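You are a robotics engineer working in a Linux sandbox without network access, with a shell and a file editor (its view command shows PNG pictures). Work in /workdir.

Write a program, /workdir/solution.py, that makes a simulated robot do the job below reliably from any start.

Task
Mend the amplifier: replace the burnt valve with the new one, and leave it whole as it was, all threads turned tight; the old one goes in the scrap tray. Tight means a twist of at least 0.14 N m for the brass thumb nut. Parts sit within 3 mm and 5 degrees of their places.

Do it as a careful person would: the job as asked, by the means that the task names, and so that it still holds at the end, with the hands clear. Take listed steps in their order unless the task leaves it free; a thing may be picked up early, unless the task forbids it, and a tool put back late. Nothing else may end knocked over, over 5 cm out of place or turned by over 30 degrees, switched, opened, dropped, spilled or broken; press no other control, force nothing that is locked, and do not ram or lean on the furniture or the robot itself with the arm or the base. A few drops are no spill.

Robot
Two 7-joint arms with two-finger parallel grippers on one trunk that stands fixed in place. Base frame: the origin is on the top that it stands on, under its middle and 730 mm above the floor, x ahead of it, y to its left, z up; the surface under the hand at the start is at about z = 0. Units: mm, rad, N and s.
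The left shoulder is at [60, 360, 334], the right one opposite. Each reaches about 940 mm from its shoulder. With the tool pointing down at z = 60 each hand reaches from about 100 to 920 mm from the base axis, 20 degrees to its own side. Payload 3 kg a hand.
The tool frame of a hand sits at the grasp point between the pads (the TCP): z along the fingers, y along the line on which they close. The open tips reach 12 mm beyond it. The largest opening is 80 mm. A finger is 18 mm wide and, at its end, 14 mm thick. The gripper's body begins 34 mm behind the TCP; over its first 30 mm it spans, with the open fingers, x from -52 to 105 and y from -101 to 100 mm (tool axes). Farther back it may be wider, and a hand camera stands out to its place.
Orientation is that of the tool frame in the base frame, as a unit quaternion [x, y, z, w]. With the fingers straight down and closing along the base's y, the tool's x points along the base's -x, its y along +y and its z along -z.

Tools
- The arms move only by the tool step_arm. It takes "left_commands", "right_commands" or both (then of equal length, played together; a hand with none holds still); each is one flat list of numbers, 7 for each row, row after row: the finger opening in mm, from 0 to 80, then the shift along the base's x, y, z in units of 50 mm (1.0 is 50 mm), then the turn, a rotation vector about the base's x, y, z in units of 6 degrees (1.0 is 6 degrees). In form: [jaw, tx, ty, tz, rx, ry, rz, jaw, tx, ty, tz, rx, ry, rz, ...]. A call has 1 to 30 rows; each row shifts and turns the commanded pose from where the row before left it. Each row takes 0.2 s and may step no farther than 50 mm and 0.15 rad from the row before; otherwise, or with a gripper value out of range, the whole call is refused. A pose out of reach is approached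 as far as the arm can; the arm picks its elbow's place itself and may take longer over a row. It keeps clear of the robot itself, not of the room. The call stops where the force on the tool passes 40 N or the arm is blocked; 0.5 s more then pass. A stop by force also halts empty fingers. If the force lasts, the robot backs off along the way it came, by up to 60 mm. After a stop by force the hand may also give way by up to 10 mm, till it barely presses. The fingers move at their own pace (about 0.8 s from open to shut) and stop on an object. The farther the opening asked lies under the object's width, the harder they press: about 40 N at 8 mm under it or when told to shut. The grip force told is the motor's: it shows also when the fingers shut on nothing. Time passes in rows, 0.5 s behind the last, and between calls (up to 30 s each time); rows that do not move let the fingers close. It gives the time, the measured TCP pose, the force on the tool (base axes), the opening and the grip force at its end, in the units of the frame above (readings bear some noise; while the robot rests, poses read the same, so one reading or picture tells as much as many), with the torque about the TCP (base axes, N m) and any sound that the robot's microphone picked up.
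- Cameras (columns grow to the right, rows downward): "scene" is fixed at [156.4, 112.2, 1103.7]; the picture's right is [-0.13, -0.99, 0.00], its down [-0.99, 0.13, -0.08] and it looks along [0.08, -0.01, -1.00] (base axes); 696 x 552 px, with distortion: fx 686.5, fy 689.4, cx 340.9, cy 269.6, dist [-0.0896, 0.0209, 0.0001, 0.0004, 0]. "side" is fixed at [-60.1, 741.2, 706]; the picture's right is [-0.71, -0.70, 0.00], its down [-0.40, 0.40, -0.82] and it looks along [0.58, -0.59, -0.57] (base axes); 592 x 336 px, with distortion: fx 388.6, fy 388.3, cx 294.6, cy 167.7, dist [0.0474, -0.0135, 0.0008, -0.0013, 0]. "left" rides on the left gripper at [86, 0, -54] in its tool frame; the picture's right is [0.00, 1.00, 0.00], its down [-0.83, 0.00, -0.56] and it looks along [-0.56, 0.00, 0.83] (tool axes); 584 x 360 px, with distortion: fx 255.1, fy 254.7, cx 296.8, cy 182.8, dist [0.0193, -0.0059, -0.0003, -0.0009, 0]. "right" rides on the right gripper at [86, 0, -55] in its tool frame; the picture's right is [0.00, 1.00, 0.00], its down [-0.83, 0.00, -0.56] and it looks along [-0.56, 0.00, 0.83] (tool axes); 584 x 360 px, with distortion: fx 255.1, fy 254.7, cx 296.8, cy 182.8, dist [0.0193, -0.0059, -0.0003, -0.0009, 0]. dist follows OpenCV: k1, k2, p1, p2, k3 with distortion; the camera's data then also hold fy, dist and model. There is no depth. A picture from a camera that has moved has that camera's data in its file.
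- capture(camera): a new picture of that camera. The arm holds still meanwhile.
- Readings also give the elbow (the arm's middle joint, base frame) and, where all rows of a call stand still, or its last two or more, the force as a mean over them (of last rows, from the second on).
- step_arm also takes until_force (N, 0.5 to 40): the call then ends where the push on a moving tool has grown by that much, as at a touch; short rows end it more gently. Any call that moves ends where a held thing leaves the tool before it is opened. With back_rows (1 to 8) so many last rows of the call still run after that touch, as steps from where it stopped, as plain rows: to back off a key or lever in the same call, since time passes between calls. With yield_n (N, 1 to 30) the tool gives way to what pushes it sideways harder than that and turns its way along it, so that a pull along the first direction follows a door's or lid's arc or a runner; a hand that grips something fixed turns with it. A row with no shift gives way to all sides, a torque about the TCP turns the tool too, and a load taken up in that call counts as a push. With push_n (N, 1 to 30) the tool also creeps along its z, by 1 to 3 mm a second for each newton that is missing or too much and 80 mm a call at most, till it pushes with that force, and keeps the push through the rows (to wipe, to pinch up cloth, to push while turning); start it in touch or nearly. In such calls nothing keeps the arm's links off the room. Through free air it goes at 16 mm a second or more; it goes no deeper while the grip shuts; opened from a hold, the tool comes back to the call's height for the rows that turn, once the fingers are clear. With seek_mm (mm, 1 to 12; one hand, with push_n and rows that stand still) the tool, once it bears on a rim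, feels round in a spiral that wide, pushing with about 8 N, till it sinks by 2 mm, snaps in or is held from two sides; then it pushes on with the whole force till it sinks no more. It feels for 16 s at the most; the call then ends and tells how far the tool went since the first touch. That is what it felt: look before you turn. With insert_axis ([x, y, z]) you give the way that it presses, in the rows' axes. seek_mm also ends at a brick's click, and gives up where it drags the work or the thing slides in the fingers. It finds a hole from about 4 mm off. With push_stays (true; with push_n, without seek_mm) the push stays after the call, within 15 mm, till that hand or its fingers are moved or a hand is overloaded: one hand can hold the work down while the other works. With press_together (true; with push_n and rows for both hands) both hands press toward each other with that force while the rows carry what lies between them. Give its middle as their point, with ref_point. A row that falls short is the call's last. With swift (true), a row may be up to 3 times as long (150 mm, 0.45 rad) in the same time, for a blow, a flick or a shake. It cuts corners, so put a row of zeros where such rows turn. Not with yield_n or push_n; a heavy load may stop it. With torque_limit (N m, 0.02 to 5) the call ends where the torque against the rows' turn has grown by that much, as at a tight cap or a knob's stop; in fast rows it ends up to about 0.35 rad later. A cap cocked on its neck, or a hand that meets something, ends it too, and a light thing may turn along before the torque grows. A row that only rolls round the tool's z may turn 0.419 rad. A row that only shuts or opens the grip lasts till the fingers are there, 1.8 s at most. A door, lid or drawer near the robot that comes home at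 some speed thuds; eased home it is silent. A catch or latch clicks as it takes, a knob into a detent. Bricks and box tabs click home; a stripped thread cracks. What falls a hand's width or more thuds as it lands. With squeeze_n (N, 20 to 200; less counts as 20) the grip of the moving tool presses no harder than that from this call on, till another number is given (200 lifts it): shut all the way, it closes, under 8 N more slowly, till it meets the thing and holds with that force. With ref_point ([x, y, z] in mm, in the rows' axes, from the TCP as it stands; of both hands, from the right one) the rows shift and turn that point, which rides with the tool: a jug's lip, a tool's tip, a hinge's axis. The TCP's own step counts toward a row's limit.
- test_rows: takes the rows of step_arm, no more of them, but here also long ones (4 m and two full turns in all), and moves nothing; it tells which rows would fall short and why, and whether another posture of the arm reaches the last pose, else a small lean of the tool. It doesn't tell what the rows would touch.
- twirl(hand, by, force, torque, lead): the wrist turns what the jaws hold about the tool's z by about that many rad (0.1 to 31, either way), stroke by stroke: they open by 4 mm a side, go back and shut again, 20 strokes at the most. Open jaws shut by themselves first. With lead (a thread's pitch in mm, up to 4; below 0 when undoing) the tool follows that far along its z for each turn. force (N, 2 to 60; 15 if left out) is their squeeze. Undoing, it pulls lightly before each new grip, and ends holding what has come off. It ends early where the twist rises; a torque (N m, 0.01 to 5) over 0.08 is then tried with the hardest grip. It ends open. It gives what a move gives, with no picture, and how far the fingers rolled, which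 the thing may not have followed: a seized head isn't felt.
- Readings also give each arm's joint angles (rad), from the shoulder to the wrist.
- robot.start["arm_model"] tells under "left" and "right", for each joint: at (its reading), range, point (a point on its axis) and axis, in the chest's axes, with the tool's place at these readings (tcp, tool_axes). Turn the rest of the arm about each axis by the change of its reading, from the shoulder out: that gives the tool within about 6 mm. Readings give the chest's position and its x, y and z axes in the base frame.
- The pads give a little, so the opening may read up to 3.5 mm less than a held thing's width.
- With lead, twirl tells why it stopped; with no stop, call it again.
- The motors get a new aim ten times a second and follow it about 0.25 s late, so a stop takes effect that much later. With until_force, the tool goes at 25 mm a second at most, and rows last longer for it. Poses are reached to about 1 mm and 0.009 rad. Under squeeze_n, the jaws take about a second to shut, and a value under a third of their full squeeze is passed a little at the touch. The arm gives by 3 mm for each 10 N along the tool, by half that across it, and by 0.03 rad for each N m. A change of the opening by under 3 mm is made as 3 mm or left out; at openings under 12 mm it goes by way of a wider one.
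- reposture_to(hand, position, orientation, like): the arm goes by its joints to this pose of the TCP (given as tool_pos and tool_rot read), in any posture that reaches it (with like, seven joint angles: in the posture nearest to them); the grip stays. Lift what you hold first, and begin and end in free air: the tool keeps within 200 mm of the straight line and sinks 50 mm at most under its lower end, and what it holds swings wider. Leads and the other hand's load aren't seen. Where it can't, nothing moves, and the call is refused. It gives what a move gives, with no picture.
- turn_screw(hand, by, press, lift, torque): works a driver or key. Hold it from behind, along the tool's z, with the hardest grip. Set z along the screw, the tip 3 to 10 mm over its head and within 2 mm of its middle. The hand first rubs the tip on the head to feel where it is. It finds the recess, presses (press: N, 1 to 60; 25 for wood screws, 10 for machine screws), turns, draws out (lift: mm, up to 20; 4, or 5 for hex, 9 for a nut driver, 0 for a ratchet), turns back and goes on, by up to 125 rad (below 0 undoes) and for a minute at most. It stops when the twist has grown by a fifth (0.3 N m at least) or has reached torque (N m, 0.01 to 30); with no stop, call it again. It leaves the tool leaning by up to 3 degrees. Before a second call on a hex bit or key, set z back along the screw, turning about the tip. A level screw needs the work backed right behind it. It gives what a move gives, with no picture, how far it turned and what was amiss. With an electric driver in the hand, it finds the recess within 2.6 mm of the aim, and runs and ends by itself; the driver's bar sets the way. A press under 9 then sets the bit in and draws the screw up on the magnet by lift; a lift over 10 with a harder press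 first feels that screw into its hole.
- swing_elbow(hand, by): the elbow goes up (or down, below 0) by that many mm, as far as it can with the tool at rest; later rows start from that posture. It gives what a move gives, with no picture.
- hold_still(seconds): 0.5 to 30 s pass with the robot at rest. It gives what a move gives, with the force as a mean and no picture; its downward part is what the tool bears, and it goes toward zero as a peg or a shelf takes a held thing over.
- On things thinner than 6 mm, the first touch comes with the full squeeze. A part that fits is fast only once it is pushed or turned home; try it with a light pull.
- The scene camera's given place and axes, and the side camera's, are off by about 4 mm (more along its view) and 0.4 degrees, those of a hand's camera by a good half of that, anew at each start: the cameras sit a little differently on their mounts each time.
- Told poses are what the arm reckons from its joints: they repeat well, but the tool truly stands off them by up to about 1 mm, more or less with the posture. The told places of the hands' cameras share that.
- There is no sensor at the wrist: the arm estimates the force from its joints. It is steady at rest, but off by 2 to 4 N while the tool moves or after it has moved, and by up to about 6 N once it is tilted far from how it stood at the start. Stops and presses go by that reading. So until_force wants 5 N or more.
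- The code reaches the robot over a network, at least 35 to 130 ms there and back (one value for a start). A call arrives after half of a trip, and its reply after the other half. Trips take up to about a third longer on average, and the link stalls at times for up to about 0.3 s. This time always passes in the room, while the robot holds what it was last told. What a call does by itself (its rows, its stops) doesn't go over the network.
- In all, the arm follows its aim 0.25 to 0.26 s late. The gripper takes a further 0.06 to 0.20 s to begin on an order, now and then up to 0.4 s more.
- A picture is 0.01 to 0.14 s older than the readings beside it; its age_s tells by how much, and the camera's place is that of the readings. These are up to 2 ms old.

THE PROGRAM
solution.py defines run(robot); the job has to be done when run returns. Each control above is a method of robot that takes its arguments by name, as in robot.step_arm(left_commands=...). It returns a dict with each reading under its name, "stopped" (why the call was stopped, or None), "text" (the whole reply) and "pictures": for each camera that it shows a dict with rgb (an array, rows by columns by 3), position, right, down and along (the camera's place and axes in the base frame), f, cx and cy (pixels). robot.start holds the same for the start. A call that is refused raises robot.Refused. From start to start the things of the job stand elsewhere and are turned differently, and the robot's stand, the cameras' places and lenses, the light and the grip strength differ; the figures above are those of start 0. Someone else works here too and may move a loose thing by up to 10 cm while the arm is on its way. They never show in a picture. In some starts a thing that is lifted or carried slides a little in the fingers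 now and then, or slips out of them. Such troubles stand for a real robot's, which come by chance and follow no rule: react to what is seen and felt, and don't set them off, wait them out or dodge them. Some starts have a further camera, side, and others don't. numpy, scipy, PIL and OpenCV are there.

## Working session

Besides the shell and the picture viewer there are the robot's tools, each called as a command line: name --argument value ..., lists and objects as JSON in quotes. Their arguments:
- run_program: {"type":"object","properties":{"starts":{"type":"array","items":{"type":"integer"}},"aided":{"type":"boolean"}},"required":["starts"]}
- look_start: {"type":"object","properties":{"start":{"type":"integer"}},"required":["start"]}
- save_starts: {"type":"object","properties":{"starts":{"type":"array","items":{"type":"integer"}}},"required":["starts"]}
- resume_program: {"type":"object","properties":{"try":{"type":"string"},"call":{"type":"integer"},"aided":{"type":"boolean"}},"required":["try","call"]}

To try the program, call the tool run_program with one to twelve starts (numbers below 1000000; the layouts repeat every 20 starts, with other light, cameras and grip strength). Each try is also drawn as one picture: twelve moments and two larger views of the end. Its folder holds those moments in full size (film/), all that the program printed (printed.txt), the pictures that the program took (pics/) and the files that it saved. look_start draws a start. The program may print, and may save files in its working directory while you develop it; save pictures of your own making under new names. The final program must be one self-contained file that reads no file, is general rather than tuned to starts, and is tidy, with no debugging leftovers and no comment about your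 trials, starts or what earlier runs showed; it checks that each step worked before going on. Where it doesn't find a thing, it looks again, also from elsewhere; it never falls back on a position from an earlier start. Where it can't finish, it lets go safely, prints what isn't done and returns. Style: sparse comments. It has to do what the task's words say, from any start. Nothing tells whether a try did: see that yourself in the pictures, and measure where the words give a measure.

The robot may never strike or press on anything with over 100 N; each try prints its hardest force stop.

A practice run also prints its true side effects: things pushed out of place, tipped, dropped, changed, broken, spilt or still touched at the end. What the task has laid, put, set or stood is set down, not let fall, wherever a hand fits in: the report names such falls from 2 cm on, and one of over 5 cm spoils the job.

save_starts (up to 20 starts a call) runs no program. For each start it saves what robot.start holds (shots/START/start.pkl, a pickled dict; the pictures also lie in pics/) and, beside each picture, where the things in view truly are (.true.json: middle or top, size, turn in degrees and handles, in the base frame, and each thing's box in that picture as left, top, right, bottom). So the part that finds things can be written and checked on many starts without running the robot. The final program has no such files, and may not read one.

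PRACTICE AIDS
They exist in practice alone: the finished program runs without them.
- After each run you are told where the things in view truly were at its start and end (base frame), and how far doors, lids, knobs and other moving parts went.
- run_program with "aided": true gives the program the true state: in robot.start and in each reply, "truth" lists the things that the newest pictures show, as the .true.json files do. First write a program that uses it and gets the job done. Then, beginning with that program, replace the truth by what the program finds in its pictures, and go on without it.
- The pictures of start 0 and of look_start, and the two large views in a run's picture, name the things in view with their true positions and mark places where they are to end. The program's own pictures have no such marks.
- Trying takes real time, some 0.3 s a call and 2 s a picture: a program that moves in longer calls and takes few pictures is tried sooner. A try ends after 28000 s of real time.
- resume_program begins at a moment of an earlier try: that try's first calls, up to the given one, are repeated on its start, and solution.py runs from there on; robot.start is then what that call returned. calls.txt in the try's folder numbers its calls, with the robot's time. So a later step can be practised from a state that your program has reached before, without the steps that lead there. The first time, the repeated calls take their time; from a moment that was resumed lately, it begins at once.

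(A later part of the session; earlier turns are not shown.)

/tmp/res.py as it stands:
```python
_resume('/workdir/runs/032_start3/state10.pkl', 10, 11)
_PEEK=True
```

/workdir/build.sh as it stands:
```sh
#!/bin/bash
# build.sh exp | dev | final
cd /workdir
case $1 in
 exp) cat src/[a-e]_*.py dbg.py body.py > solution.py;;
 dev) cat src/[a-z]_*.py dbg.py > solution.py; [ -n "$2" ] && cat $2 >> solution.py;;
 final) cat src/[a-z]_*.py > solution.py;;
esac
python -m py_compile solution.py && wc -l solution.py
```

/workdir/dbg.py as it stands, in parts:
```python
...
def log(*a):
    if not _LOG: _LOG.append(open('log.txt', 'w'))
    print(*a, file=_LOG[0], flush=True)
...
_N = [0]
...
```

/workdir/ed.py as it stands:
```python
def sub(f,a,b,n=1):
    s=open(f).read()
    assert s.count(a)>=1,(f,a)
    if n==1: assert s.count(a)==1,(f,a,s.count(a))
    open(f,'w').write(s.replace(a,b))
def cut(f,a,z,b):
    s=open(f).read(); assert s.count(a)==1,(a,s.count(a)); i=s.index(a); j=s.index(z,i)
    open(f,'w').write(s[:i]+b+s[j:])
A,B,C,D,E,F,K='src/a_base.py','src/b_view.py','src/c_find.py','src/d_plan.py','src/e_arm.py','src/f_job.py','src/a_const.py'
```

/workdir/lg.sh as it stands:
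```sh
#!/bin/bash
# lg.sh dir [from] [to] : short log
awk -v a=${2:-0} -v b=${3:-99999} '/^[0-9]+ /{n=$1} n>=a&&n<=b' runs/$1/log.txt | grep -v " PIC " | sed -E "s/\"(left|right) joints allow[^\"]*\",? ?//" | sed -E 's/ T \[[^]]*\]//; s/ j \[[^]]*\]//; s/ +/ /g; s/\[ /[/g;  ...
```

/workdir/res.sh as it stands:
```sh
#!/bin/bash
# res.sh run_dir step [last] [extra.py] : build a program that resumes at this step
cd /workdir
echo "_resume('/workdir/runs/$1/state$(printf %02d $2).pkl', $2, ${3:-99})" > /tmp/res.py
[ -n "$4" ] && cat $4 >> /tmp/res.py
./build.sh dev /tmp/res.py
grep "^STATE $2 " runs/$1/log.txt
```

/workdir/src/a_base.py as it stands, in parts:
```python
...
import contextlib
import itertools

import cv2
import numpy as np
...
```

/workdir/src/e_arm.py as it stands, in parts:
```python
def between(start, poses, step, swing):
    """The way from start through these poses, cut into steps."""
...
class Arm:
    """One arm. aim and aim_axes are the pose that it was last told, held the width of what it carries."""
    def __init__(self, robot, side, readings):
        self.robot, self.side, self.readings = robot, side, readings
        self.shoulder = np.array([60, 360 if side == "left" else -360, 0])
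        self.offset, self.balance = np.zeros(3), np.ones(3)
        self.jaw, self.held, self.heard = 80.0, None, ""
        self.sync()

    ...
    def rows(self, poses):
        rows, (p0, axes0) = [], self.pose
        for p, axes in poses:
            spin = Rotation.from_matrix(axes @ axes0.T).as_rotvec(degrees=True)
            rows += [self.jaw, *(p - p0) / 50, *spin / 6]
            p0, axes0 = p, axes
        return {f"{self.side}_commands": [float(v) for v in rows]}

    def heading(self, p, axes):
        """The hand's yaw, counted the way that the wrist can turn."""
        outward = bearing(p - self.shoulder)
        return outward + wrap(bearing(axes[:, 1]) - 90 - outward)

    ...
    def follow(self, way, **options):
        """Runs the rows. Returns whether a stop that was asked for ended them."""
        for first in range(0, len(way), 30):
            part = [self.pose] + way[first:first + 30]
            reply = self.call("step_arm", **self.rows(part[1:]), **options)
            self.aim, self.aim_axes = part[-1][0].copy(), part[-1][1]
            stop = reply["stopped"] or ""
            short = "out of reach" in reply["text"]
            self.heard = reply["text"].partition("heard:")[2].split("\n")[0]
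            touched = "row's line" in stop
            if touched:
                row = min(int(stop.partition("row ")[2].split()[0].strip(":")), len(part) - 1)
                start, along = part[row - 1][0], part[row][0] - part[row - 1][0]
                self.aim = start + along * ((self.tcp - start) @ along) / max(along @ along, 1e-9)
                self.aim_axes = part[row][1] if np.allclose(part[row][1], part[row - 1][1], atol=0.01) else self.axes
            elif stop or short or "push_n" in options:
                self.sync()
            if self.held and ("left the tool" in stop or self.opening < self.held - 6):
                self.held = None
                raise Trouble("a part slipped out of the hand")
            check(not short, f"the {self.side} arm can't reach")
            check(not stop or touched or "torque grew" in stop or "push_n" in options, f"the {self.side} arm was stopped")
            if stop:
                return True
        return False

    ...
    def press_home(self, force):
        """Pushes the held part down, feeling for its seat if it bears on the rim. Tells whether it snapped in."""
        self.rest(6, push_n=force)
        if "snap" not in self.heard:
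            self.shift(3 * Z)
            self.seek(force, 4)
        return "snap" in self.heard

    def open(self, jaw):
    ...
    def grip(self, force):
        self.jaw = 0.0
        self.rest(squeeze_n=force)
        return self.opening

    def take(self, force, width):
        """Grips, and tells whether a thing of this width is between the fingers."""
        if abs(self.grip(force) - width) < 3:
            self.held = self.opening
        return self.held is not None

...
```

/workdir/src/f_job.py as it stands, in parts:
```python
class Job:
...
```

run_program --starts '[1,6,8,10,12,13,15,16,19,2,5,18]' --aided true

```text
start 1: the program ran to its end; ended at 404 s after 546 calls; force stops 0; side effects: none; picture: runs/037_start1/film.png
truly, at the start (base frame, mm): valve cage middle [352.0, 75.0, 117.0], turned -90.0 degrees; new valve middle [261.0, 184.0, 25.0], turned -173.0 degrees; output valve middle [352.0, 75.0, 93.0], turned -90.0 degrees; rectifier valve middle [352.0, 19.0, 90.0], turned -90.0 degrees; valve shield middle [352.0, 131.0, 98.0], turned -90.0 degrees; brass thumb nut middle [352.0, 199.0, 70.0], turned -90.0 degrees; brass thumb nut middle [352.0, -49.0, 70.0], turned -90.0 degrees; scrap tray top [439.0, -215.0, 14.0], turned -90.0 degrees; leaflet middle [604.0, 75.0, 143.0], turned -90.0 degrees; scrap tray middle [439.0, -215.0, 24.0], turned -90.0 degrees; amplifier chassis middle [385.0, 75.0, 66.0], turned -90.0 degrees; blue job board middle [440.0, 75.0, 13.0], turned -90.0 degrees
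truly, at the end (base frame, mm): valve cage middle [245.0, -166.0, 67.0], turned -90.0 degrees; new valve middle [261.0, 184.0, 25.0], turned -173.0 degrees; output valve middle [353.0, 75.0, 93.0], turned -90.0 degrees; rectifier valve middle [353.0, 19.0, 90.0], turned -90.0 degrees; valve shield middle [398.0, -108.0, 48.0], turned -90.0 degrees; brass thumb nut middle [384.0, 205.0, 67.0], turned 35.0 degrees; brass thumb nut middle [384.0, -59.0, 67.0], turned -4.0 degrees; burnt valve middle [432.0, -221.0, 28.0], turned -152.0 degrees; scrap tray top [439.0, -215.0, 14.0], turned -90.0 degrees
! 254 ['fit_new_valve', 'stand_valve_up'] no hand gets at the new valve
! 325 ['fit_new_valve', 'stand_valve_up'] no hand gets at the new valve
! 396 ['fit_new_valve', 'stand_valve_up'] no hand gets at the new valve
! 469 ['fit_new_valve', 'stand_valve_up'] no hand gets at the new valve
! 542 ['fit_new_valve', 'stand_valve_up'] no hand gets at the new valve
Stopped because no hand gets at the new valve. Not done: plug the new valve in; put on the shield; put on the cage; screw on the right nut; screw on the left nut

start 6: the program ran to its end; ended at 783 s after 511 calls; force stops 0; side effects: none; picture: runs/037_start6/film.png
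truly, at the start (base frame, mm): valve cage middle [352.0, 25.0, 117.0], turned -90.0 degrees; new valve middle [262.0, 155.0, 25.0], turned 53.0 degrees; output valve middle [352.0, 25.0, 93.0], turned -90.0 degrees; rectifier valve middle [352.0, -31.0, 90.0], turned -90.0 degrees; valve shield middle [352.0, 81.0, 98.0], turned -90.0 degrees; brass thumb nut middle [352.0, 149.0, 70.0], turned -90.0 degrees; brass thumb nut middle [352.0, -99.0, 70.0], turned -90.0 degrees; scrap tray top [439.0, -265.0, 14.0], turned -90.0 degrees; leaflet middle [604.0, 25.0, 143.0], turned -90.0 degrees; scrap tray middle [439.0, -265.0, 24.0], turned -90.0 degrees; amplifier chassis middle [385.0, 25.0, 66.0], turned -90.0 degrees; blue job board middle [440.0, 25.0, 13.0], turned -90.0 degrees
truly, at the end (base frame, mm): valve cage middle [352.0, 25.0, 117.0], turned -90.0 degrees; new valve middle [353.0, 81.0, 87.0], turned -89.0 degrees; output valve middle [353.0, 25.0, 93.0], turned -90.0 degrees; rectifier valve middle [353.0, -31.0, 90.0], turned -90.0 degrees; valve shield middle [353.0, 81.0, 98.0], turned -90.0 degrees; brass thumb nut middle [353.0, 149.0, 70.0], turned -15.0 degrees; brass thumb nut middle [353.0, -99.0, 70.0], turned -89.0 degrees; burnt valve middle [432.0, -271.0, 28.0], turned -156.0 degrees; scrap tray top [440.0, -265.0, 14.0], turned -90.0 degrees
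! 298 ['put_on_shield'] the shield doesn't snap home

start 8: the program ran to its end; ended at 758 s after 518 calls; force stops 0; side effects: none; picture: runs/037_start8/film.png
truly, at the start (base frame, mm): valve cage middle [352.0, 25.0, 117.0], turned -90.0 degrees; new valve middle [358.0, 267.0, 25.0], turned -133.0 degrees; output valve middle [352.0, 25.0, 93.0], turned -90.0 degrees; rectifier valve middle [352.0, -31.0, 90.0], turned -90.0 degrees; valve shield middle [352.0, 81.0, 98.0], turned -90.0 degrees; brass thumb nut middle [352.0, 149.0, 70.0], turned -90.0 degrees; brass thumb nut middle [352.0, -99.0, 70.0], turned -90.0 degrees; scrap tray top [439.0, -265.0, 14.0], turned -90.0 degrees; scrap tray middle [439.0, -265.0, 24.0], turned -90.0 degrees; leaflet middle [604.0, 25.0, 143.0], turned -90.0 degrees
truly, at the end (base frame, mm): valve cage middle [353.0, 25.0, 117.0], turned -90.0 degrees; new valve middle [352.0, 81.0, 88.0], turned -89.0 degrees; output valve middle [352.0, 25.0, 93.0], turned -90.0 degrees; rectifier valve middle [352.0, -31.0, 90.0], turned -90.0 degrees; valve shield middle [352.0, 81.0, 98.0], turned -90.0 degrees; brass thumb nut middle [352.0, 149.0, 70.0], turned 50.0 degrees; brass thumb nut middle [352.0, -99.0, 70.0], turned 161.0 degrees; burnt valve middle [434.0, -277.0, 28.0], turned -155.0 degrees; scrap tray top [440.0, -265.0, 14.0], turned -90.0 degrees

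start 10: the program ran to its end; ended at 851 s after 560 calls; force stops 0; side effects: none; picture: runs/037_start10/film.png
truly, at the start (base frame, mm): valve cage middle [352.0, 75.0, 117.0], turned -90.0 degrees; new valve middle [373.0, 374.0, 25.0], turned -60.0 degrees; output valve middle [352.0, 75.0, 93.0], turned -90.0 degrees; rectifier valve middle [352.0, 19.0, 90.0], turned -90.0 degrees; valve shield middle [352.0, 131.0, 98.0], turned -90.0 degrees; brass thumb nut middle [352.0, 199.0, 70.0], turned -90.0 degrees; brass thumb nut middle [352.0, -49.0, 70.0], turned -90.0 degrees; scrap tray top [439.0, -215.0, 14.0], turned -90.0 degrees; scrap tray middle [439.0, -215.0, 24.0], turned -90.0 degrees; leaflet middle [604.0, 75.0, 143.0], turned -90.0 degrees; amplifier chassis middle [385.0, 75.0, 66.0], turned -90.0 degrees; blue job board middle [440.0, 75.0, 13.0], turned -90.0 degrees
truly, at the end (base frame, mm): valve cage middle [352.0, 74.0, 117.0], turned -90.0 degrees; new valve middle [352.0, 131.0, 87.0], turned -88.0 degrees; output valve middle [352.0, 75.0, 93.0], turned -90.0 degrees; rectifier valve middle [352.0, 19.0, 90.0], turned -90.0 degrees; valve shield middle [352.0, 131.0, 98.0], turned -90.0 degrees; brass thumb nut middle [351.0, 199.0, 70.0], turned 53.0 degrees; brass thumb nut middle [352.0, -49.0, 70.0], turned 16.0 degrees; burnt valve middle [440.0, -223.0, 28.0], turned -158.0 degrees; scrap tray top [440.0, -215.0, 14.0], turned -90.0 degrees
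! 299 ['put_on_shield'] the shield doesn't snap home
! 335 ['put_on_shield'] the shield doesn't snap home

start 12: the program ran to its end; ended at 819 s after 528 calls; force stops 0; side effects: none; picture: runs/037_start12/film.png
truly, at the start (base frame, mm): valve cage middle [352.0, 75.0, 117.0], turned -90.0 degrees; new valve middle [253.0, 147.0, 25.0], turned -111.0 degrees; output valve middle [352.0, 75.0, 93.0], turned -90.0 degrees; rectifier valve middle [352.0, 19.0, 90.0], turned -90.0 degrees; valve shield middle [352.0, 131.0, 98.0], turned -90.0 degrees; brass thumb nut middle [352.0, 199.0, 70.0], turned -90.0 degrees; brass thumb nut middle [353.0, -49.0, 70.0], turned -90.0 degrees; scrap tray top [440.0, -215.0, 14.0], turned -90.0 degrees; leaflet middle [604.0, 75.0, 143.0], turned -90.0 degrees; scrap tray middle [440.0, -215.0, 24.0], turned -90.0 degrees; amplifier chassis middle [385.0, 75.0, 66.0], turned -90.0 degrees; blue job board middle [440.0, 75.0, 13.0], turned -90.0 degrees
truly, at the end (base frame, mm): valve cage middle [353.0, 75.0, 117.0], turned -90.0 degrees; output valve middle [353.0, 75.0, 93.0], turned -90.0 degrees; rectifier valve middle [353.0, 19.0, 90.0], turned -90.0 degrees; valve shield middle [353.0, 131.0, 98.0], turned -90.0 degrees; brass thumb nut middle [353.0, 199.0, 70.0], turned -20.0 degrees; brass thumb nut middle [353.0, -49.0, 70.0], turned 165.0 degrees; burnt valve middle [435.0, -220.0, 28.0], turned -155.0 degrees; scrap tray top [440.0, -215.0, 14.0], turned -90.0 degrees
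! 245 ['fit_new_valve', 'stand_valve_up'] the new valve wasn't found

start 13: the program ran to its end; ended at 830 s after 527 calls; force stops 0; side effects: none; picture: runs/037_start13/film.png
truly, at the start (base frame, mm): valve cage middle [352.0, 75.0, 117.0], turned -90.0 degrees; new valve middle [297.0, 283.0, 25.0], turned 60.0 degrees; output valve middle [352.0, 75.0, 93.0], turned -90.0 degrees; rectifier valve middle [352.0, 19.0, 90.0], turned -90.0 degrees; valve shield middle [352.0, 131.0, 98.0], turned -90.0 degrees; brass thumb nut middle [352.0, 199.0, 70.0], turned -90.0 degrees; brass thumb nut middle [353.0, -49.0, 70.0], turned -90.0 degrees; scrap tray top [440.0, -215.0, 14.0], turned -90.0 degrees; leaflet middle [604.0, 75.0, 143.0], turned -90.0 degrees
truly, at the end (base frame, mm): valve cage middle [353.0, 74.0, 117.0], turned -90.0 degrees; new valve middle [352.0, 131.0, 87.0], turned -90.0 degrees; output valve middle [352.0, 75.0, 93.0], turned -90.0 degrees; rectifier valve middle [353.0, 19.0, 90.0], turned -90.0 degrees; valve shield middle [352.0, 131.0, 98.0], turned -90.0 degrees; brass thumb nut middle [352.0, 199.0, 70.0], turned 45.0 degrees; brass thumb nut middle [353.0, -49.0, 70.0], turned 132.0 degrees; burnt valve middle [434.0, -224.0, 28.0], turned -155.0 degrees; scrap tray top [440.0, -215.0, 14.0], turned -90.0 degrees
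! 305 ['put_on_shield'] the shield doesn't snap home

start 15: the program ran to its end; ended at 791 s after 527 calls; force stops 0; side effects: none; picture: runs/037_start15/film.png
truly, at the start (base frame, mm): valve cage middle [352.0, 75.0, 117.0], turned -90.0 degrees; new valve middle [432.0, 372.0, 25.0], turned -25.0 degrees; output valve middle [352.0, 75.0, 93.0], turned -90.0 degrees; rectifier valve middle [352.0, 19.0, 90.0], turned -90.0 degrees; valve shield middle [352.0, 131.0, 98.0], turned -90.0 degrees; brass thumb nut middle [352.0, 199.0, 70.0], turned -90.0 degrees; brass thumb nut middle [352.0, -49.0, 70.0], turned -90.0 degrees; scrap tray top [439.0, -215.0, 14.0], turned -90.0 degrees; leaflet middle [604.0, 75.0, 143.0], turned -90.0 degrees; scrap tray middle [439.0, -215.0, 24.0], turned -90.0 degrees
truly, at the end (base frame, mm): valve cage middle [352.0, 75.0, 117.0], turned -90.0 degrees; new valve middle [353.0, 131.0, 88.0], turned -91.0 degrees; output valve middle [353.0, 75.0, 93.0], turned -90.0 degrees; rectifier valve middle [352.0, 19.0, 90.0], turned -90.0 degrees; valve shield middle [353.0, 131.0, 98.0], turned -90.0 degrees; brass thumb nut middle [353.0, 199.0, 70.0], turned 84.0 degrees; brass thumb nut middle [352.0, -49.0, 70.0], turned 11.0 degrees; burnt valve middle [431.0, -218.0, 28.0], turned -153.0 degrees; scrap tray top [440.0, -215.0, 14.0], turned -90.0 degrees
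! 303 ['put_on_shield'] the shield doesn't snap home

start 16: the program ran to its end; ended at 837 s after 565 calls; force stops 0; side effects: none; picture: runs/037_start16/film.png
truly, at the start (base frame, mm): valve cage middle [352.0, 75.0, 117.0], turned -90.0 degrees; new valve middle [392.0, 295.0, 25.0], turned 93.0 degrees; output valve middle [352.0, 75.0, 93.0], turned -90.0 degrees; rectifier valve middle [352.0, 19.0, 90.0], turned -90.0 degrees; valve shield middle [352.0, 131.0, 98.0], turned -90.0 degrees; brass thumb nut middle [352.0, 199.0, 70.0], turned -90.0 degrees; brass thumb nut middle [353.0, -49.0, 70.0], turned -90.0 degrees; scrap tray top [440.0, -215.0, 14.0], turned -90.0 degrees; leaflet middle [604.0, 75.0, 143.0], turned -90.0 degrees; scrap tray middle [440.0, -215.0, 24.0], turned -90.0 degrees; amplifier chassis middle [385.0, 75.0, 66.0], turned -90.0 degrees; blue job board middle [440.0, 75.0, 13.0], turned -90.0 degrees
truly, at the end (base frame, mm): valve cage middle [352.0, 75.0, 117.0], turned -90.0 degrees; new valve middle [352.0, 131.0, 88.0], turned -92.0 degrees; output valve middle [352.0, 75.0, 93.0], turned -90.0 degrees; rectifier valve middle [353.0, 19.0, 90.0], turned -90.0 degrees; valve shield middle [352.0, 131.0, 98.0], turned -90.0 degrees; brass thumb nut middle [352.0, 199.0, 70.0], turned 161.0 degrees; brass thumb nut middle [353.0, -49.0, 70.0], turned -76.0 degrees; burnt valve middle [438.0, -220.0, 28.0], turned -161.0 degrees; scrap tray top [440.0, -215.0, 14.0], turned -90.0 degrees
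! 214 ['fit_new_valve', 'stand_valve_up'] the fingers missed the new valve
! 240 ['fit_new_valve', 'stand_valve_up'] a part slipped out of the hand
! 265 ['fit_new_valve', 'stand_valve_up'] the fingers missed the new valve

start 19: the program ran to its end; ended at 388 s after 563 calls; force stops 0; side effects: none; picture: runs/037_start19/film.png
truly, at the start (base frame, mm): valve cage middle [352.0, 75.0, 117.0], turned -90.0 degrees; new valve middle [341.0, 285.0, 25.0], turned 145.0 degrees; output valve middle [352.0, 75.0, 93.0], turned -90.0 degrees; rectifier valve middle [352.0, 19.0, 90.0], turned -90.0 degrees; valve shield middle [352.0, 131.0, 98.0], turned -90.0 degrees; brass thumb nut middle [352.0, 199.0, 70.0], turned -90.0 degrees; brass thumb nut middle [352.0, -49.0, 70.0], turned -90.0 degrees; scrap tray top [439.0, -215.0, 14.0], turned -90.0 degrees
truly, at the end (base frame, mm): valve cage middle [245.0, -167.0, 67.0], turned -90.0 degrees; new valve middle [341.0, 285.0, 25.0], turned 145.0 degrees; output valve middle [353.0, 75.0, 93.0], turned -90.0 degrees; rectifier valve middle [353.0, 19.0, 90.0], turned -90.0 degrees; valve shield middle [398.0, -109.0, 48.0], turned -90.0 degrees; brass thumb nut middle [382.0, 206.0, 67.0], turned -136.0 degrees; brass thumb nut middle [381.0, -57.0, 67.0], turned -172.0 degrees; burnt valve middle [433.0, -218.0, 28.0], turned -156.0 degrees; scrap tray top [440.0, -215.0, 14.0], turned -90.0 degrees
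! 259 ['fit_new_valve', 'stand_valve_up'] no hand gets at the new valve
! 334 ['fit_new_valve', 'stand_valve_up'] no hand gets at the new valve
! 409 ['fit_new_valve', 'stand_valve_up'] no hand gets at the new valve
! 484 ['fit_new_valve', 'stand_valve_up'] no hand gets at the new valve
! 559 ['fit_new_valve', 'stand_valve_up'] no hand gets at the new valve
Stopped because no hand gets at the new valve. Not done: plug the new valve in; put on the shield; put on the cage; screw on the right nut; screw on the left nut

start 2: the program ran to its end; ended at 935 s after 614 calls; force stops 0; side effects: none; picture: runs/037_start2/film.png
truly, at the start (base frame, mm): valve cage middle [352.0, 75.0, 117.0], turned -90.0 degrees; new valve middle [353.0, 257.0, 25.0], turned -56.0 degrees; output valve middle [352.0, 75.0, 93.0], turned -90.0 degrees; rectifier valve middle [352.0, 19.0, 90.0], turned -90.0 degrees; valve shield middle [352.0, 131.0, 98.0], turned -90.0 degrees; brass thumb nut middle [352.0, 199.0, 70.0], turned -90.0 degrees; brass thumb nut middle [352.0, -49.0, 70.0], turned -90.0 degrees; scrap tray top [439.0, -215.0, 14.0], turned -90.0 degrees; leaflet middle [604.0, 75.0, 143.0], turned -90.0 degrees; scrap tray middle [439.0, -215.0, 24.0], turned -90.0 degrees; amplifier chassis middle [385.0, 75.0, 66.0], turned -90.0 degrees
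truly, at the end (base frame, mm): valve cage middle [353.0, 75.0, 117.0], turned -90.0 degrees; new valve middle [353.0, 131.0, 87.0], turned -89.0 degrees; output valve middle [352.0, 75.0, 93.0], turned -90.0 degrees; rectifier valve middle [352.0, 19.0, 90.0], turned -90.0 degrees; valve shield middle [352.0, 131.0, 98.0], turned -90.0 degrees; brass thumb nut middle [353.0, 199.0, 70.0], turned -152.0 degrees; brass thumb nut middle [352.0, -49.0, 70.0], turned 166.0 degrees; burnt valve middle [433.0, -213.0, 28.0], turned -154.0 degrees; scrap tray top [439.0, -215.0, 14.0], turned -90.0 degrees
! 250 ['fit_new_valve', 'stand_valve_up'] the new valve wasn't found

start 5: the program ran to its end; ended at 550 s after 469 calls; force stops 0; side effects: none; picture: runs/037_start5/film.png
truly, at the start (base frame, mm): valve cage middle [352.0, 75.0, 117.0], turned -90.0 degrees; new valve middle [255.0, 154.0, 25.0], turned 155.0 degrees; output valve middle [352.0, 75.0, 93.0], turned -90.0 degrees; rectifier valve middle [352.0, 19.0, 90.0], turned -90.0 degrees; valve shield middle [352.0, 131.0, 98.0], turned -90.0 degrees; brass thumb nut middle [352.0, 199.0, 70.0], turned -90.0 degrees; brass thumb nut middle [353.0, -49.0, 70.0], turned -90.0 degrees; scrap tray top [440.0, -215.0, 14.0], turned -90.0 degrees; leaflet middle [604.0, 75.0, 143.0], turned -90.0 degrees; amplifier chassis middle [385.0, 75.0, 66.0], turned -90.0 degrees
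truly, at the end (base frame, mm): valve cage middle [244.0, -168.0, 67.0], turned -90.0 degrees; new valve middle [252.0, 154.0, 25.0], turned 154.0 degrees; output valve middle [353.0, 75.0, 93.0], turned -90.0 degrees; rectifier valve middle [353.0, 19.0, 90.0], turned -90.0 degrees; valve shield middle [400.0, -108.0, 48.0], turned -90.0 degrees; brass thumb nut middle [383.0, 208.0, 67.0], turned 163.0 degrees; brass thumb nut middle [381.0, -58.0, 67.0], turned 20.0 degrees; burnt valve middle [434.0, -197.0, 29.0], turned -73.0 degrees; scrap tray top [440.0, -215.0, 14.0], turned -90.0 degrees
! 230 ['fit_new_valve', 'stand_valve_up'] the right arm can't reach
! 290 ['fit_new_valve', 'stand_valve_up'] the right arm can't reach
! 345 ['fit_new_valve', 'stand_valve_up'] the right arm can't reach
! 406 ['fit_new_valve', 'stand_valve_up'] the right arm can't reach
! 460 ['fit_new_valve', 'stand_valve_up'] the right arm can't reach
Stopped because the right arm can't reach. Not done: plug the new valve in; put on the shield; put on the cage; screw on the right nut; screw on the left nut

start 18: the program ran to its end; ended at 700 s after 472 calls; force stops 0; side effects: none; picture: runs/037_start18/film.png
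truly, at the start (base frame, mm): valve cage middle [352.0, 125.0, 117.0], turned -90.0 degrees; new valve middle [376.0, 413.0, 25.0], turned -143.0 degrees; output valve middle [352.0, 125.0, 93.0], turned -90.0 degrees; rectifier valve middle [352.0, 69.0, 90.0], turned -90.0 degrees; valve shield middle [352.0, 181.0, 98.0], turned -90.0 degrees; brass thumb nut middle [352.0, 249.0, 70.0], turned -90.0 degrees; brass thumb nut middle [352.0, 1.0, 70.0], turned -90.0 degrees; scrap tray top [439.0, -165.0, 14.0], turned -90.0 degrees; leaflet middle [604.0, 125.0, 143.0], turned -90.0 degrees
truly, at the end (base frame, mm): valve cage middle [353.0, 125.0, 117.0], turned -90.0 degrees; new valve middle [353.0, 181.0, 88.0], turned -90.0 degrees; output valve middle [353.0, 125.0, 93.0], turned -90.0 degrees; rectifier valve middle [353.0, 69.0, 90.0], turned -90.0 degrees; valve shield middle [353.0, 181.0, 98.0], turned -90.0 degrees; brass thumb nut middle [353.0, 249.0, 70.0], turned 112.0 degrees; brass thumb nut middle [353.0, 1.0, 70.0], turned 98.0 degrees; burnt valve middle [426.0, -163.0, 29.0], turned -164.0 degrees; scrap tray top [440.0, -165.0, 14.0], turned -90.0 degrees
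```

```bash
cd /workdir && W=210 ./lg.sh 037_start6 272 325 | cut -c1-230; grep -h "^28[0-9] \|^29[0-9] " runs/037_start6/log.txt | grep -o "\['.*" | head
```

```text
 TRUTH [('new valve', [352.0, 81.0, 87.0], -89.0, 0)]
 = fit_chassis [351.92 23.24 0.21] <- ['[352.32 24.13 -0.06]']
273 398.8 r put_on_shield/travel/fly at [400.5 -159.1 266.6] F [2.2 0.3 0.8] op 60.0 0.0 
274 399.8 r put_on_shield/travel/fly at [399.8 -158.7 196.4] F [2. 0. -0.4] op 60.0 0.2 
 = find_shield [401.41 -157.96 86.] <- ['[400. -160. 86.]']
276 400.9 r put_on_shield/travel/fly at [399.5 -159. 126.1] F [3.8 0.8 1.4] op 60.0 0.2 
 = find_shield [401.06 -157.67 86.] <- ['[400. -160. 86.]']
278 401.7 r attempt/put_on_shield/fly at [400.3 -159. 106.2] F [2.3 -0.2 0.4] op 60.0 0.1 
279 403.6 r attempt/put_on_shield/approach {'until_force': 9} at [400.1 -160. 71.9] F [1.9 -0.4 1.1] op 60.0 0.1 
280 405.7 r put_on_shield/take/grip {'squeeze_n': 30} at [400.1 -159.9 72.] F [2. -0.4 1.4] op 39.5 24.5 
281 407.4 r put_on_shield/travel/fly at [400.5 -160. 235.7] F [1.8 -0.2 -1.4] op 39.5 24.2 
282 409.8 r put_on_shield/travel/fly at [352. 79.6 235.] F [1. -2.8 0.4] op 39.5 25.1 
283 410.6 r put_on_shield/travel/fly at [351.5 79.7 220.6] F [2.5 0.1 0.7] op 39.5 24.9 
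284 415.4 r put_on_shield/g/touch {'until_force': 5.5} at [351.9 79.5 121.9] F [2. 0.9 -2.6] op 39.5 24.0 ['heard: snap', 'stop 21 : the force on the tool changed by as much as was asked; the commanded pose now
 = touch 121.9 <- []
285 417.2 r attempt/put_on_shield/press_home {'push_n': 16} at [352. 79.6 121.9] F [-3.6 -6.7 17.6] op 39.5 24.5 
286 417.9 r attempt/put_on_shield/press_home at [352. 79.6 121.9] F [-1.2 -4.5 12.2] op 39.5 24.9 
287 424.8 r press_home/g/seek {'push_n': 16, 'seek_mm': 4, 'insert_axis': [0, 0, -1]} at [352. 79.6 121.8] F [2.6 -1.2 0.6] op 39.5 24.9 ['the right tool went since the first touch: [0.0, 0.0, -0.1]', 'stop 3 :
 = seek 121.8 <- []
288 425.6 r attempt/put_on_shield at [351.9 78.5 134.1] F [3.7 -0.3 -0.4] op 39.5 25.0 ['heard: pop']
289 427.1 r put_on_shield/g/touch {'until_force': 5.5} at [351.9 79.7 122.] F [0.5 0. -4.4] op 39.5 24.4 ['heard: snap', 'stop 4 : the force on the tool changed by as much as was asked; the commanded pose now l
 = touch 122.0 <- []
290 428.8 r attempt/put_on_shield/press_home {'push_n': 16} at [352. 79.7 122.] F [-4.3 -5.2 17.5] op 39.5 24.8 
291 429.6 r attempt/put_on_shield/press_home at [352. 79.8 122.] F [-3.5 -4.1 12.9] op 39.5 24.3 
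292 435.4 r press_home/g/seek {'push_n': 16, 'seek_mm': 4, 'insert_axis': [0, 0, -1]} at [352. 79.7 121.9] F [-0.1 0. -2.1] op 39.5 24.3 ['the right tool went since the first touch: [0.0, 0.0, -0.1]', 'stop 3 :
 = seek 121.9 <- []
293 436.1 r attempt/put_on_shield at [351.9 79.4 133.9] F [3. -0.6 -0.9] op 39.5 24.9 ['heard: pop']
294 437.6 r put_on_shield/g/touch {'until_force': 5.5} at [352. 79.7 121.8] F [2.3 0.3 -1.1] op 39.5 25.1 ['heard: snap', 'stop 4 : the force on the tool changed by as much as was asked; the commanded pose now 
 = touch 121.8 <- []
295 439.3 r attempt/put_on_shield/press_home {'push_n': 16} at [352. 79.8 121.7] F [-1.1 -3.2 14.7] op 39.5 24.7 
296 440.1 r attempt/put_on_shield/press_home at [352. 79.9 121.7] F [-0.1 -3.3 8.9] op 39.5 24.1 
297 456.9 r press_home/g/seek {'push_n': 16, 'seek_mm': 4, 'insert_axis': [0, 0, -1]} at [351.7 79.5 121.3] F [5.4 6.3 7.3] op 39.5 24.7 ['the right tool went since the first touch: [-0.3, -0.3, -0.5]']
 = seek 121.3 <- []
298 457.6 r attempt/put_on_shield at [349.8 76.3 129.6] F [3.4 3.2 -0.4] op 39.5 24.7 ['heard: pop']
!!! TROUBLE ("the shield doesn't snap home",) ['attempt', 'put_on_shield']
299 459.4 r attempt/recover/set_shield_down at [349.2 75.5 231.8] F [1.3 -0.9 -2.1] op 39.5 24.8 
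300 461.7 r set_shield_down/travel/fly at [398.1 -163.1 231.3] F [0.5 0.9 -0.2] op 39.5 24.7 
301 463.3 r set_shield_down/travel/fly at [398.6 -162.6 99.1] F [2.5 0.5 0.7] op 39.5 24.4 
302 464.1 r set_shield_down/g/touch at [398.6 -162.7 94.8] F [3. -1.2 0.1] op 39.5 24.4 
303 465.9 r set_shield_down/g/touch {'until_force': 5.5} at [399. -162. 71.4] F [3.1 -0.1 0.6] op 39.5 24.7 ['stop 6 : the force on the tool changed by as much as was asked; the commanded pose now l']
 = touch 71.4 <- []
304 467.1 r recover/set_shield_down/open at [399. -162. 71.3] F [3.2 -0.3 0.6] op 56.2 0.2 
305 468.1 r attempt/recover/set_shield_down at [398.4 -162.4 121.9] F [2.8 0.3 -0.6] op 56.2 0.2 
306 469.5 r look_down/travel/fly at [398.4 -162.3 265.9] F [2.1 -0.7 -1.3] op 56.2 0.0 
307 472.6 r look_down/travel/fly at [432.3 22.5 336.9] F [3.8 -1. 0.4] op 80.2 0.1 
 TRUTH [('valve shield', [399.0, -161.0, 48.0], -90.0, 0)]
 = fit_chassis [351.69 23.36 0.33] <- ['[351.92 23.24 0.21]']
309 475.9 r put_on_shield/travel/fly at [399.5 -161.2 266.3] F [3.1 1.5 -1.3] op 60.0 0.0 
310 476.9 r put_on_shield/travel/fly at [400.3 -161. 196.2] F [1.6 -1.2 0.7] op 60.0 0.1 
 = find_shield [399.52 -160.06 86.] <- ['[400. -160. 86.]']
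312 477.9 r put_on_shield/travel/fly at [399.8 -159.9 126.] F [2.6 -1.1 0.6] op 60.0 0.0 
 = find_shield [399.33 -159.54 86.] <- ['[400. -160. 86.]']
314 478.8 r attempt/put_on_shield/fly at [399.9 -160.3 106.2] F [2.5 0.3 0.7] op 60.0 0.1 
315 480.7 r attempt/put_on_shield/approach {'until_force': 9} at [400. -160.1 72.] F [2.4 0.8 0.6] op 60.0 0.0 
316 482.8 r put_on_shield/take/grip {'squeeze_n': 30} at [400. -160.1 72.] F [2.4 0.8 0.8] op 39.5 25.1 
317 484.6 r put_on_shield/travel/fly at [399.9 -160.2 235.] F [1.5 0.4 0.1] op 39.5 24.7 
318 487.7 r put_on_shield/travel/fly at [351.3 78.1 234.8] F [3.3 0.4 -0.4] op 39.5 25.0 
319 488.4 r put_on_shield/travel/fly at [351.2 78.4 220.] F [3.5 -1.2 1.] op 39.5 24.3 
320 493.0 r put_on_shield/g/touch {'until_force': 5.5} at [351.3 79.2 128.7] F [3.7 -1.1 2.3] op 39.5 24.5 ['stop 20 : the force on the tool changed by as much as was asked; the commanded pose now ']
321 493.8 r put_on_shield/g/touch at [351.3 78.4 128.7] F [2.5 -1.4 3.9] op 39.5 23.9 
322 494.6 r put_on_shield/g/touch at [351.3 78.5 128.7] F [2.9 -1.2 1.7] op 39.5 24.5 
 = touch 128.7 <- []
323 496.4 r attempt/put_on_shield/press_home {'push_n': 16} at [351.6 78.9 128.7] F [-0.5 -6.3 16.5] op 39.5 24.3 
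324 497.1 r attempt/put_on_shield/press_home at [351.8 79.1 128.8] F [2.5 -2.1 6.9] op 39.5 24.5 
325 501.1 r press_home/g/seek {'push_n': 16, 'seek_mm': 4, 'insert_axis': [0, 0, -1]} at [351.6 81. 121.9] F [3.1 3.1 1.] op 39.5 24.8 ['the right tool went since the first touch: [-0.1, 1.9, -7.0]', 'heard: sn
 = seek 121.9 <- []
['heard: snap', 'stopped in row 21 (right hand): the force on the tool changed by as much as was asked; the commanded pose now ']
['the right tool went since the first touch: [0.0, 0.0, -0.1]', 'stopped in row 3 (right hand): it sank and bears again, or is held from two sides; the commanded pose is now t']
['heard: pop']
['heard: snap', 'stopped in row 4 (right hand): the force on the tool changed by as much as was asked; the commanded pose now l']
['the right tool went since the first touch: [0.0, 0.0, -0.1]', 'stopped in row 3 (right hand): it sank and bears again, or is held from two sides; the commanded pose is now t']
['heard: pop']
['heard: snap', 'stopped in row 4 (right hand): the force on the tool changed by as much as was asked; the commanded pose now l']
['the right tool went since the first touch: [-0.3, -0.3, -0.5]']
['heard: pop']
```

```bash
cd /workdir && W=210 ./lg.sh 037_start1 184 256 | uniq -c | cut -c1-230; W=210 ./lg.sh 037_start19 184 260 | uniq -c| cut -c1-230;  W=260 ./lg.sh 037_start5 184 236 | uniq -c| cut -c1-280
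```

```text
      1 184 279.6 r lay_in_tray/g/touch {'until_force': 5.5} at [443.2 -228.9 55.9] F [-0.4 0.9 2.] op 26.8 27.5 ['stop 8 : the force on the tool changed by as much as was asked; the commanded pose now l']
      1  = touch 55.9 <- []
      1 185 280.8 r scrap_burnt_valve/lay_in_tray/open at [443.2 -229. 55.9] F [-0.5 1. 2.3] op 49.8 0.1 
      1 186 281.7 r attempt/scrap_burnt_valve/lay_in_tray at [443. -229.1 116.7] F [-0.5 0.2 1.3] op 49.8 0.0 
      1 STATE 6 call 186
      1 187 283.2 r unwind/travel/fly at [442.4 -229.3 266.4] F [0.2 0.5 1.5] op 49.8 0.1 
      1 188 286.2 r unwind/travel/fly at [480. -360. 400.4] F [-0.9 -0.7 -0.2] op 79.8 0.1 
      1 189 287.9 r use/park/fly at [379.2 -520.5 440.4] F [0.5 -0.5 0.4] op 79.8 0.1 
      1 190 290.2 l look_down/travel/fly at [465.5 323.1 265.8] F [-3.1 0.2 -1.2] op 79.8 0.0 
      1 191 291.9 l look_down/travel/fly at [463.8 324.7 206.5] F [-1.7 2.4 -0.6] op 79.8 0.0 
      1  TRUTH [('burnt valve', [432.0, -221.0, 28.0], -152.0, 93)]
      1  = find_hole [426.18 324.66 26.] <- ['[424. 324. 26.]']
      1 193 292.9 l look_down/travel/fly at [464.3 324.5 266.7] F [-1.5 -0.1 -1.6] op 79.8 0.1 
      1 194 294.3 l look_down/travel/fly at [439.7 273.8 376.6] F [-2.8 2.7 -1.9] op 79.8 0.1 
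      1  = find_valve [256.77 184.27 187.] <- ['[397.96 276.22 464.82]', '[438. -216. 0.]']
      1 196 295.8 l look_down/travel/fly at [360. 184.5 265.7] F [-1.6 1.6 -0.5] op 79.8 0.0 
      1 197 296.8 l look_down/travel/fly at [361. 184.5 207.] F [-2.4 0.2 0.7] op 79.8 0.1 
      1  = find_valve [258.91 184.99 186.5] <- ['[256.77 184.27 187.]', '[438. -216. 0.]']
     56  = reaches False <- []
      1 !!! TROUBLE ('no hand gets at the new valve',) ['attempt', 'fit_new_valve', 'stand_valve_up', 'g', 'plan_carry']
      1 255 306.7 l attempt/recover/open at [360.8 184.7 206.7] F [-2.7 0.1 0.7] op 79.8 0.1 
      1 256 307.7 l attempt/recover at [360.7 184.5 266.3] F [-4.1 0. -1.] op 79.8 0.0 
      1 184 275.8 r lay_in_tray/g/touch at [445.1 -229.2 85.] F [2.6 0.1 -1.4] op 26.6 28.6 
      1 185 278.0 r lay_in_tray/g/touch {'until_force': 5.5} at [445. -229.1 53.6] F [1.2 -1.7 -1.4] op 26.6 29.8 ['stop 9 : the force on the tool changed by as much as was asked; the commanded pose now l']
      1  = touch 53.6 <- []
      1 186 279.0 r scrap_burnt_valve/lay_in_tray/open at [445.1 -229.2 54.1] F [1.3 -2.4 -1.] op 49.8 0.1 
      1 187 280.1 r attempt/scrap_burnt_valve/lay_in_tray at [444.9 -228.8 114.2] F [2.1 -0.7 -1.4] op 49.8 0.0 
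      1 STATE 6 call 187
      1 188 281.4 r unwind/travel/fly at [443.7 -229.1 266.8] F [1.6 -2.4 -2.3] op 49.8 0.1 
      1 189 284.4 r unwind/travel/fly at [480.3 -359.6 399.7] F [1.1 -0.9 0.4] op 79.8 0.1 
      1 190 286.1 r use/park/fly at [380.3 -519.9 439.2] F [1.5 0.1 -1.3] op 79.8 0.1 
      1 191 289.0 l look_down/travel/fly at [464.4 326.1 266.1] F [1.9 1.5 -0.3] op 79.8 0.0 
      1 192 289.9 l look_down/travel/fly at [465.1 326.3 207.4] F [2.3 0.8 0.6] op 79.8 0.0 
      1  TRUTH [('burnt valve', [433.0, -218.0, 28.0], -156.0, 93)]
      1  = find_hole [425.04 325.56 26.] <- ['[424. 326. 26.]']
      1 194 290.9 l look_down/travel/fly at [465.1 325.9 266.2] F [2. 1.1 -2.2] op 79.8 0.1 
      1 195 292.1 l look_down/travel/fly at [439.9 276.9 376.6] F [2.1 1.4 -0.8] op 79.8 0.0 
      1  = find_valve [336.67 286.32 146.] <- ['[399.36 275.55 469.75]', '[440. -216. 0.]']
      1 197 293.5 l look_down/travel/fly at [377.4 286.6 265.6] F [2.7 1.5 0.6] op 79.8 0.0 
      1 198 294.4 l look_down/travel/fly at [377.8 286.8 206.3] F [1.9 1.1 -0.5] op 79.8 0.1 
      1  = find_valve [337.89 286.26 145.5] <- ['[336.67 286.32 146.]', '[440. -216. 0.]']
     60  = reaches False <- []
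      1 !!! TROUBLE ('no hand gets at the new valve',) ['attempt', 'fit_new_valve', 'stand_valve_up', 'g', 'plan_carry']
      1 260 302.8 l attempt/recover/open at [377.7 286.6 206.5] F [1.8 1.2 -0.6] op 79.8 0.0 
      1 184 287.0 l look_down/travel/fly at [466.2 323.6 206.9] F [-1. 1.3 -1.1] op 79.8 0.2 
      1  TRUTH [('burnt valve', [434.0, -197.0, 29.0], -73.0, 92)]
      1  = find_hole [426.55 325.6 26.] <- ['[426. 324. 26.]']
      1 186 288.1 l look_down/travel/fly at [466.4 323.6 266.] F [-0.8 0.4 -2.2] op 79.8 0.1 
      1 187 289.3 l look_down/travel/fly at [440.5 275.1 376.7] F [0.3 -0.4 -0.9] op 79.8 0.0 
      1  = find_valve [251.35 155.44 156.5] <- ['[399.76 277.95 472.2]', '[440. -216. 0.]']
      1 189 291.0 l look_down/travel/fly at [359.6 155.2 265.8] F [1.5 0.4 -0.7] op 79.8 0.0 
      1 190 292.0 l look_down/travel/fly at [360.5 155.2 206.6] F [-0.2 0.8 0.1] op 79.8 0.0 
      1  = find_valve [254.31 154.09 156.] <- ['[251.35 155.44 156.5]', '[440. -216. 0.]']
     26  = reaches False <- []
      1  = reaches True <- []
      1  = plan_carry (<<run_path>.Arm object at 0x7fe3d7bb7750>, (180, -20, 0, 8, 5), [296.55 375.6 -60.]) <- []
      1 219 298.4 l unwind/travel/fly at [360.5 155.2 266.8] F [0.2 0.5 -2.6] op 79.8 0.0 
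      1 220 300.5 l unwind/travel/fly at [480.5 360.2 399.5] F [-0.1 -3.8 -1.2] op 79.8 0.1 
      1 221 303.5 l use/park/fly at [351. 614.2 439.9] F [0.5 -1.8 1.6] op 79.8 0.1 
      1 222 308.0 r grasp_valve/travel/fly at [245.7 158.6 267.] F [-1.2 1.5 -1.8] op 44.1 0.1 
      1 223 310.1 r grasp_valve/travel/fly at [246.2 158.9 129.1] F [-0.6 1.5 -1.4] op 44.1 0.0 
      1  = find_valve [252.23 154.14 157.] <- ['[254.31 154.09 156.]']
      1 225 311.2 r grasp_valve/travel/fly at [242.9 157.5 64.5] F [0.2 -0.2 -1.2] op 44.1 0.1 
      1  = find_valve [251.36 155.44 155.5] <- ['[252.23 154.14 157.]']
      1 227 313.4 r stand_valve_up/grasp_valve/approach {'until_force': 9} at [242.7 158.9 29.] F [1.5 0.9 -1.] op 44.1 0.2 
      1 228 314.8 r grasp_valve/take/grip {'squeeze_n': 30} at [242.7 158.9 28.9] F [1.6 0.5 -0.9] op 26.6 30.0 
      1 229 316.0 r stand_valve_up/lay_valve_down/fly at [242.7 159.3 109.4] F [0.7 2.1 -2.9] op 26.6 29.7 
      1 230 318.6 r stand_valve_up/lay_valve_down/fly at [265.4 237.5 110.1] F [0.9 0.5 -1.8] op 26.6 29.8 ['right hand out of reach, approached as far as the arm can: row 8 (row 8: the arm would meet the other arm; sho']
      1 !!! TROUBLE ("the right arm can't reach",) ['attempt', 'fit_new_valve', 'stand_valve_up', 'lay_valve_down', 'fly', 'check']
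      1 231 320.8 r recover/lay_valve_down/fly at [241.6 159.7 69.9] F [1.1 1.1 -2.7] op 26.6 29.3 
      1 232 321.7 r recover/lay_valve_down/fly at [242.4 158.9 53.5] F [0. 0.4 -1.2] op 26.6 30.2 
      1 233 323.6 r lay_valve_down/g/touch {'until_force': 5.5} at [240.9 159.4 29.2] F [1.4 -0.7 -1.] op 26.6 29.3 ['stop 6 : the force on the tool changed by as much as was asked; the commanded pose now l']
      1  = touch 29.2 <- []
      1 234 324.6 r recover/lay_valve_down/open at [242. 159.3 28.9] F [2.4 0.2 -1.5] op 44.5 0.1 
      1 235 325.6 r attempt/recover/lay_valve_down at [241.6 159.1 89.1] F [0.7 -0.3 -1.6] op 44.5 0.2 
      1 236 327.0 r unwind/travel/fly at [242.5 159.2 264.9] F [1.5 0.7 -1.9] op 44.5 0.0 
```

```bash
cd /workdir && cat > /tmp/e.py <<'EOF'
from ed import *
sub(E,'''            self.heard = reply["text"].partition("heard:")[2].split("\\n")[0]
''','''            for sound in re.findall("snap|pop", reply["text"].partition("heard:")[2].split("\\n")[0]):
                self.snapped = sound == "snap"
''')
sub(E,'''self.jaw, self.held, self.heard = 80.0, None, ""''','''self.jaw, self.held, self.snapped = 80.0, None, False''')
sub(E,'''        if "snap" not in self.heard:
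''','''        if not self.snapped:
''')
sub(E,'''        return "snap" in self.heard
''','''        return self.snapped
''')
sub(E,'''        if abs(self.grip(force) - width) < 3:
            self.held = self.opening
''','''        if abs(self.grip(force) - width) < 3:
            self.held, self.snapped = self.opening, False
''')
sub(A,"import itertools\n","import itertools\nimport re\n")
EOF
python /tmp/e.py; cat > /tmp/x.py <<'EOF'
def _rr(self, corners):
    _N[0] += 1
    try:
        t = self.robot.test_rows(**self.rows(between(self.pose, corners, 90, 45)))["text"]
    except self.robot.Refused as e:
        t = 'REFUSED ' + str(e)
    way = between(self.pose, corners, 90, 45)
    log('   TEST', self.side, len(way), [(np.round(p).tolist(), round(self.heading(p, a)), round(float(np.degrees(np.arccos(-a[2,2]))))) for p, a in corners], t[:400].replace('\n', ' | '))
    return "every row is in reach" in t
Arm.reaches = _rr
Job.attempt = lambda self, step: step()
EOF
./res.sh 037_start19 6 7 /tmp/x.py; ./res.sh 037_start1 6 7 /tmp/x.py; cat kin.py | head -40
```

```text
1366 solution.py
STATE 6 call 187
1366 solution.py
STATE 6 call 186
import numpy as np, pickle
from scipy.spatial.transform import Rotation as Rot
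from scipy.optimize import least_squares
from lib0 import *
S=pickle.load(open('/workdir/shots/0/start.pkl','rb'))
def rot(a,t):
    K=np.array([[0,-a[2],a[1]],[a[2],0,-a[0]],[-a[1],a[0],0]]); return np.eye(3)+np.sin(t)*K+(1-np.cos(t))*K@K
class Kin:
    def __init__(s,side):
        m=S['arm_model'][side]; o=np.array(S['chest position'])
        s.at=np.array(m['at']); s.lo,s.hi=np.array(m['range']).T; s.pt=np.array(m['point'])+o
        s.ax=np.array(m['axis']); s.ax/=np.linalg.norm(s.ax,axis=1)[:,None]; s.tcp=np.array(m['tcp'])+o; s.R=np.array(m['tool_axes']).T
    def fk(s,q):
        R=np.eye(3);t=np.zeros(3);P=[];A=[]
        for i in range(7):
            P.append(R@s.pt[i]+t);A.append(R@s.ax[i])
            Q=rot(s.ax[i],q[i]-s.at[i]); t=t+R@(s.pt[i]-Q@s.pt[i]); R=R@Q
        return R@s.tcp+t,R@s.R,np.array(P),np.array(A)
    def ik(s,p,R,q0,push=0.0,it=60):
        q=np.array(q0,float)
        for k in range(it):
            x,Rc,P,A=s.fk(q)
            e=np.r_[(p-x)/300,Rot.from_matrix(R@Rc.T).as_rotvec()]
            J=np.r_[np.cross(A,x-P).T/300,A.T]
            Ji=J.T@np.linalg.inv(J@J.T+1e-4*np.eye(6))
            d=Ji@e
            if push and k<it-10:
                g=np.exp(-(q-s.lo)/.2)-np.exp(-(s.hi-q)/.2)
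                d+=(np.eye(7)-Ji@J)@g*push
            d*=min(1,.3/max(np.abs(d).max(),1e-9))
            q=np.clip(q+d,s.lo,s.hi)
            if not push and np.abs(e).max()<1e-4: break
        return q,np.abs(e).max()
    def margin(s,q): return np.minimum(q-s.lo,s.hi-q)
```

resume_program --try "037_start1" --call 186 --aided true

```text
start 1: the program crashed; ended at 299 s after 15 calls; force stops 0; side effects: none; picture: runs/038_start1/film.png
truly, at the start (base frame, mm): valve cage middle [352.0, 75.0, 117.0], turned -90.0 degrees; new valve middle [261.0, 184.0, 25.0], turned -173.0 degrees; output valve middle [352.0, 75.0, 93.0], turned -90.0 degrees; rectifier valve middle [352.0, 19.0, 90.0], turned -90.0 degrees; valve shield middle [352.0, 131.0, 98.0], turned -90.0 degrees; brass thumb nut middle [352.0, 199.0, 70.0], turned -90.0 degrees; brass thumb nut middle [352.0, -49.0, 70.0], turned -90.0 degrees; scrap tray top [439.0, -215.0, 14.0], turned -90.0 degrees; leaflet middle [604.0, 75.0, 143.0], turned -90.0 degrees; scrap tray middle [439.0, -215.0, 24.0], turned -90.0 degrees; amplifier chassis middle [385.0, 75.0, 66.0], turned -90.0 degrees; blue job board middle [440.0, 75.0, 13.0], turned -90.0 degrees
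truly, at the end (base frame, mm): valve cage middle [245.0, -166.0, 67.0], turned -90.0 degrees; new valve middle [261.0, 184.0, 25.0], turned -173.0 degrees; output valve middle [353.0, 75.0, 93.0], turned -90.0 degrees; rectifier valve middle [353.0, 19.0, 90.0], turned -90.0 degrees; valve shield middle [398.0, -108.0, 48.0], turned -90.0 degrees; brass thumb nut middle [384.0, 205.0, 67.0], turned 35.0 degrees; brass thumb nut middle [384.0, -59.0, 67.0], turned -4.0 degrees; burnt valve middle [432.0, -221.0, 28.0], turned -152.0 degrees; scrap tray top [439.0, -215.0, 14.0], turned -90.0 degrees; amplifier chassis middle [386.0, 75.0, 66.0], turned -90.0 degrees; blue job board middle [440.0, 75.0, 13.0], turned -90.0 degrees; leaflet middle [604.0, 75.0, 143.0], turned -90.0 degrees; scrap tray middle [439.0, -215.0, 24.0], turned -90.0 degrees
solution.py:1363: RuntimeWarning: invalid value encountered in arccos
  log('   TEST', self.side, len(way), [(np.round(p).tolist(), round(self.heading(p, a)), round(float(np.degrees(np.arccos(-a[2,2]))))) for p, a in corners], t[:400].replace('\n', ' | '))
Traceback (most recent call last):
  File "solution.py", line 1237, in run
    fault = job.attempt(step)
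  File "solution.py", line 1366, in <lambda>
    Job.attempt = lambda self, step: step()
                                     ~~~~^^
  File "solution.py", line 1185, in fit_new_valve
    self.stand_valve_up(arm)
    ~~~~~~~~~~~~~~~~~~~^^^^^
  File "solution.py", line 1120, in stand_valve_up
    carrier, grasp, spot = self.plan_carry()
                           ~~~~~~~~~~~~~~~^^
  File "solution.py", line 1284, in g
    r = f(*a, **k)
  File "solution.py", line 1078, in plan_carry
    if arm.reaches(arm.route(arm.pose, start, CLEAR_Z) + self.low_route(arm, start, end)):
       ~~~~~~~~~~~^^^^^^^^^^^^^^^^^^^^^^^^^^^^^^^^^^^^^^^^^^^^^^^^^^^^^^^^^^^^^^^^^^^^^^^
  File "solution.py", line 1363, in _rr
    log('   TEST', self.side, len(way), [(np.round(p).tolist(), round(self.heading(p, a)), round(float(np.degrees(np.arccos(-a[2,2]))))) for p, a in corners], t[:400].replace('\n', ' | '))
                                                                                           ~~~~~^^^^^^^^^^^^^^^^^^^^^^^^^^^^^^^^^^^^^^^
ValueError: cannot convert float NaN to integer
```

```bash
cd /workdir && sed -i 's/np.arccos(-a\[2,2\])/np.arccos(min(1,-a[2,2]))/; /^Job.attempt/d' /tmp/x.py && cat >> /tmp/x.py <<'EOF'
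def _once(self, step):
    try: step()
    except Trouble as t: return t
Job.attempt = _once
EOF
./res.sh 037_start1 6 7 /tmp/x.py
```

```text
1369 solution.py
STATE 6 call 186
```

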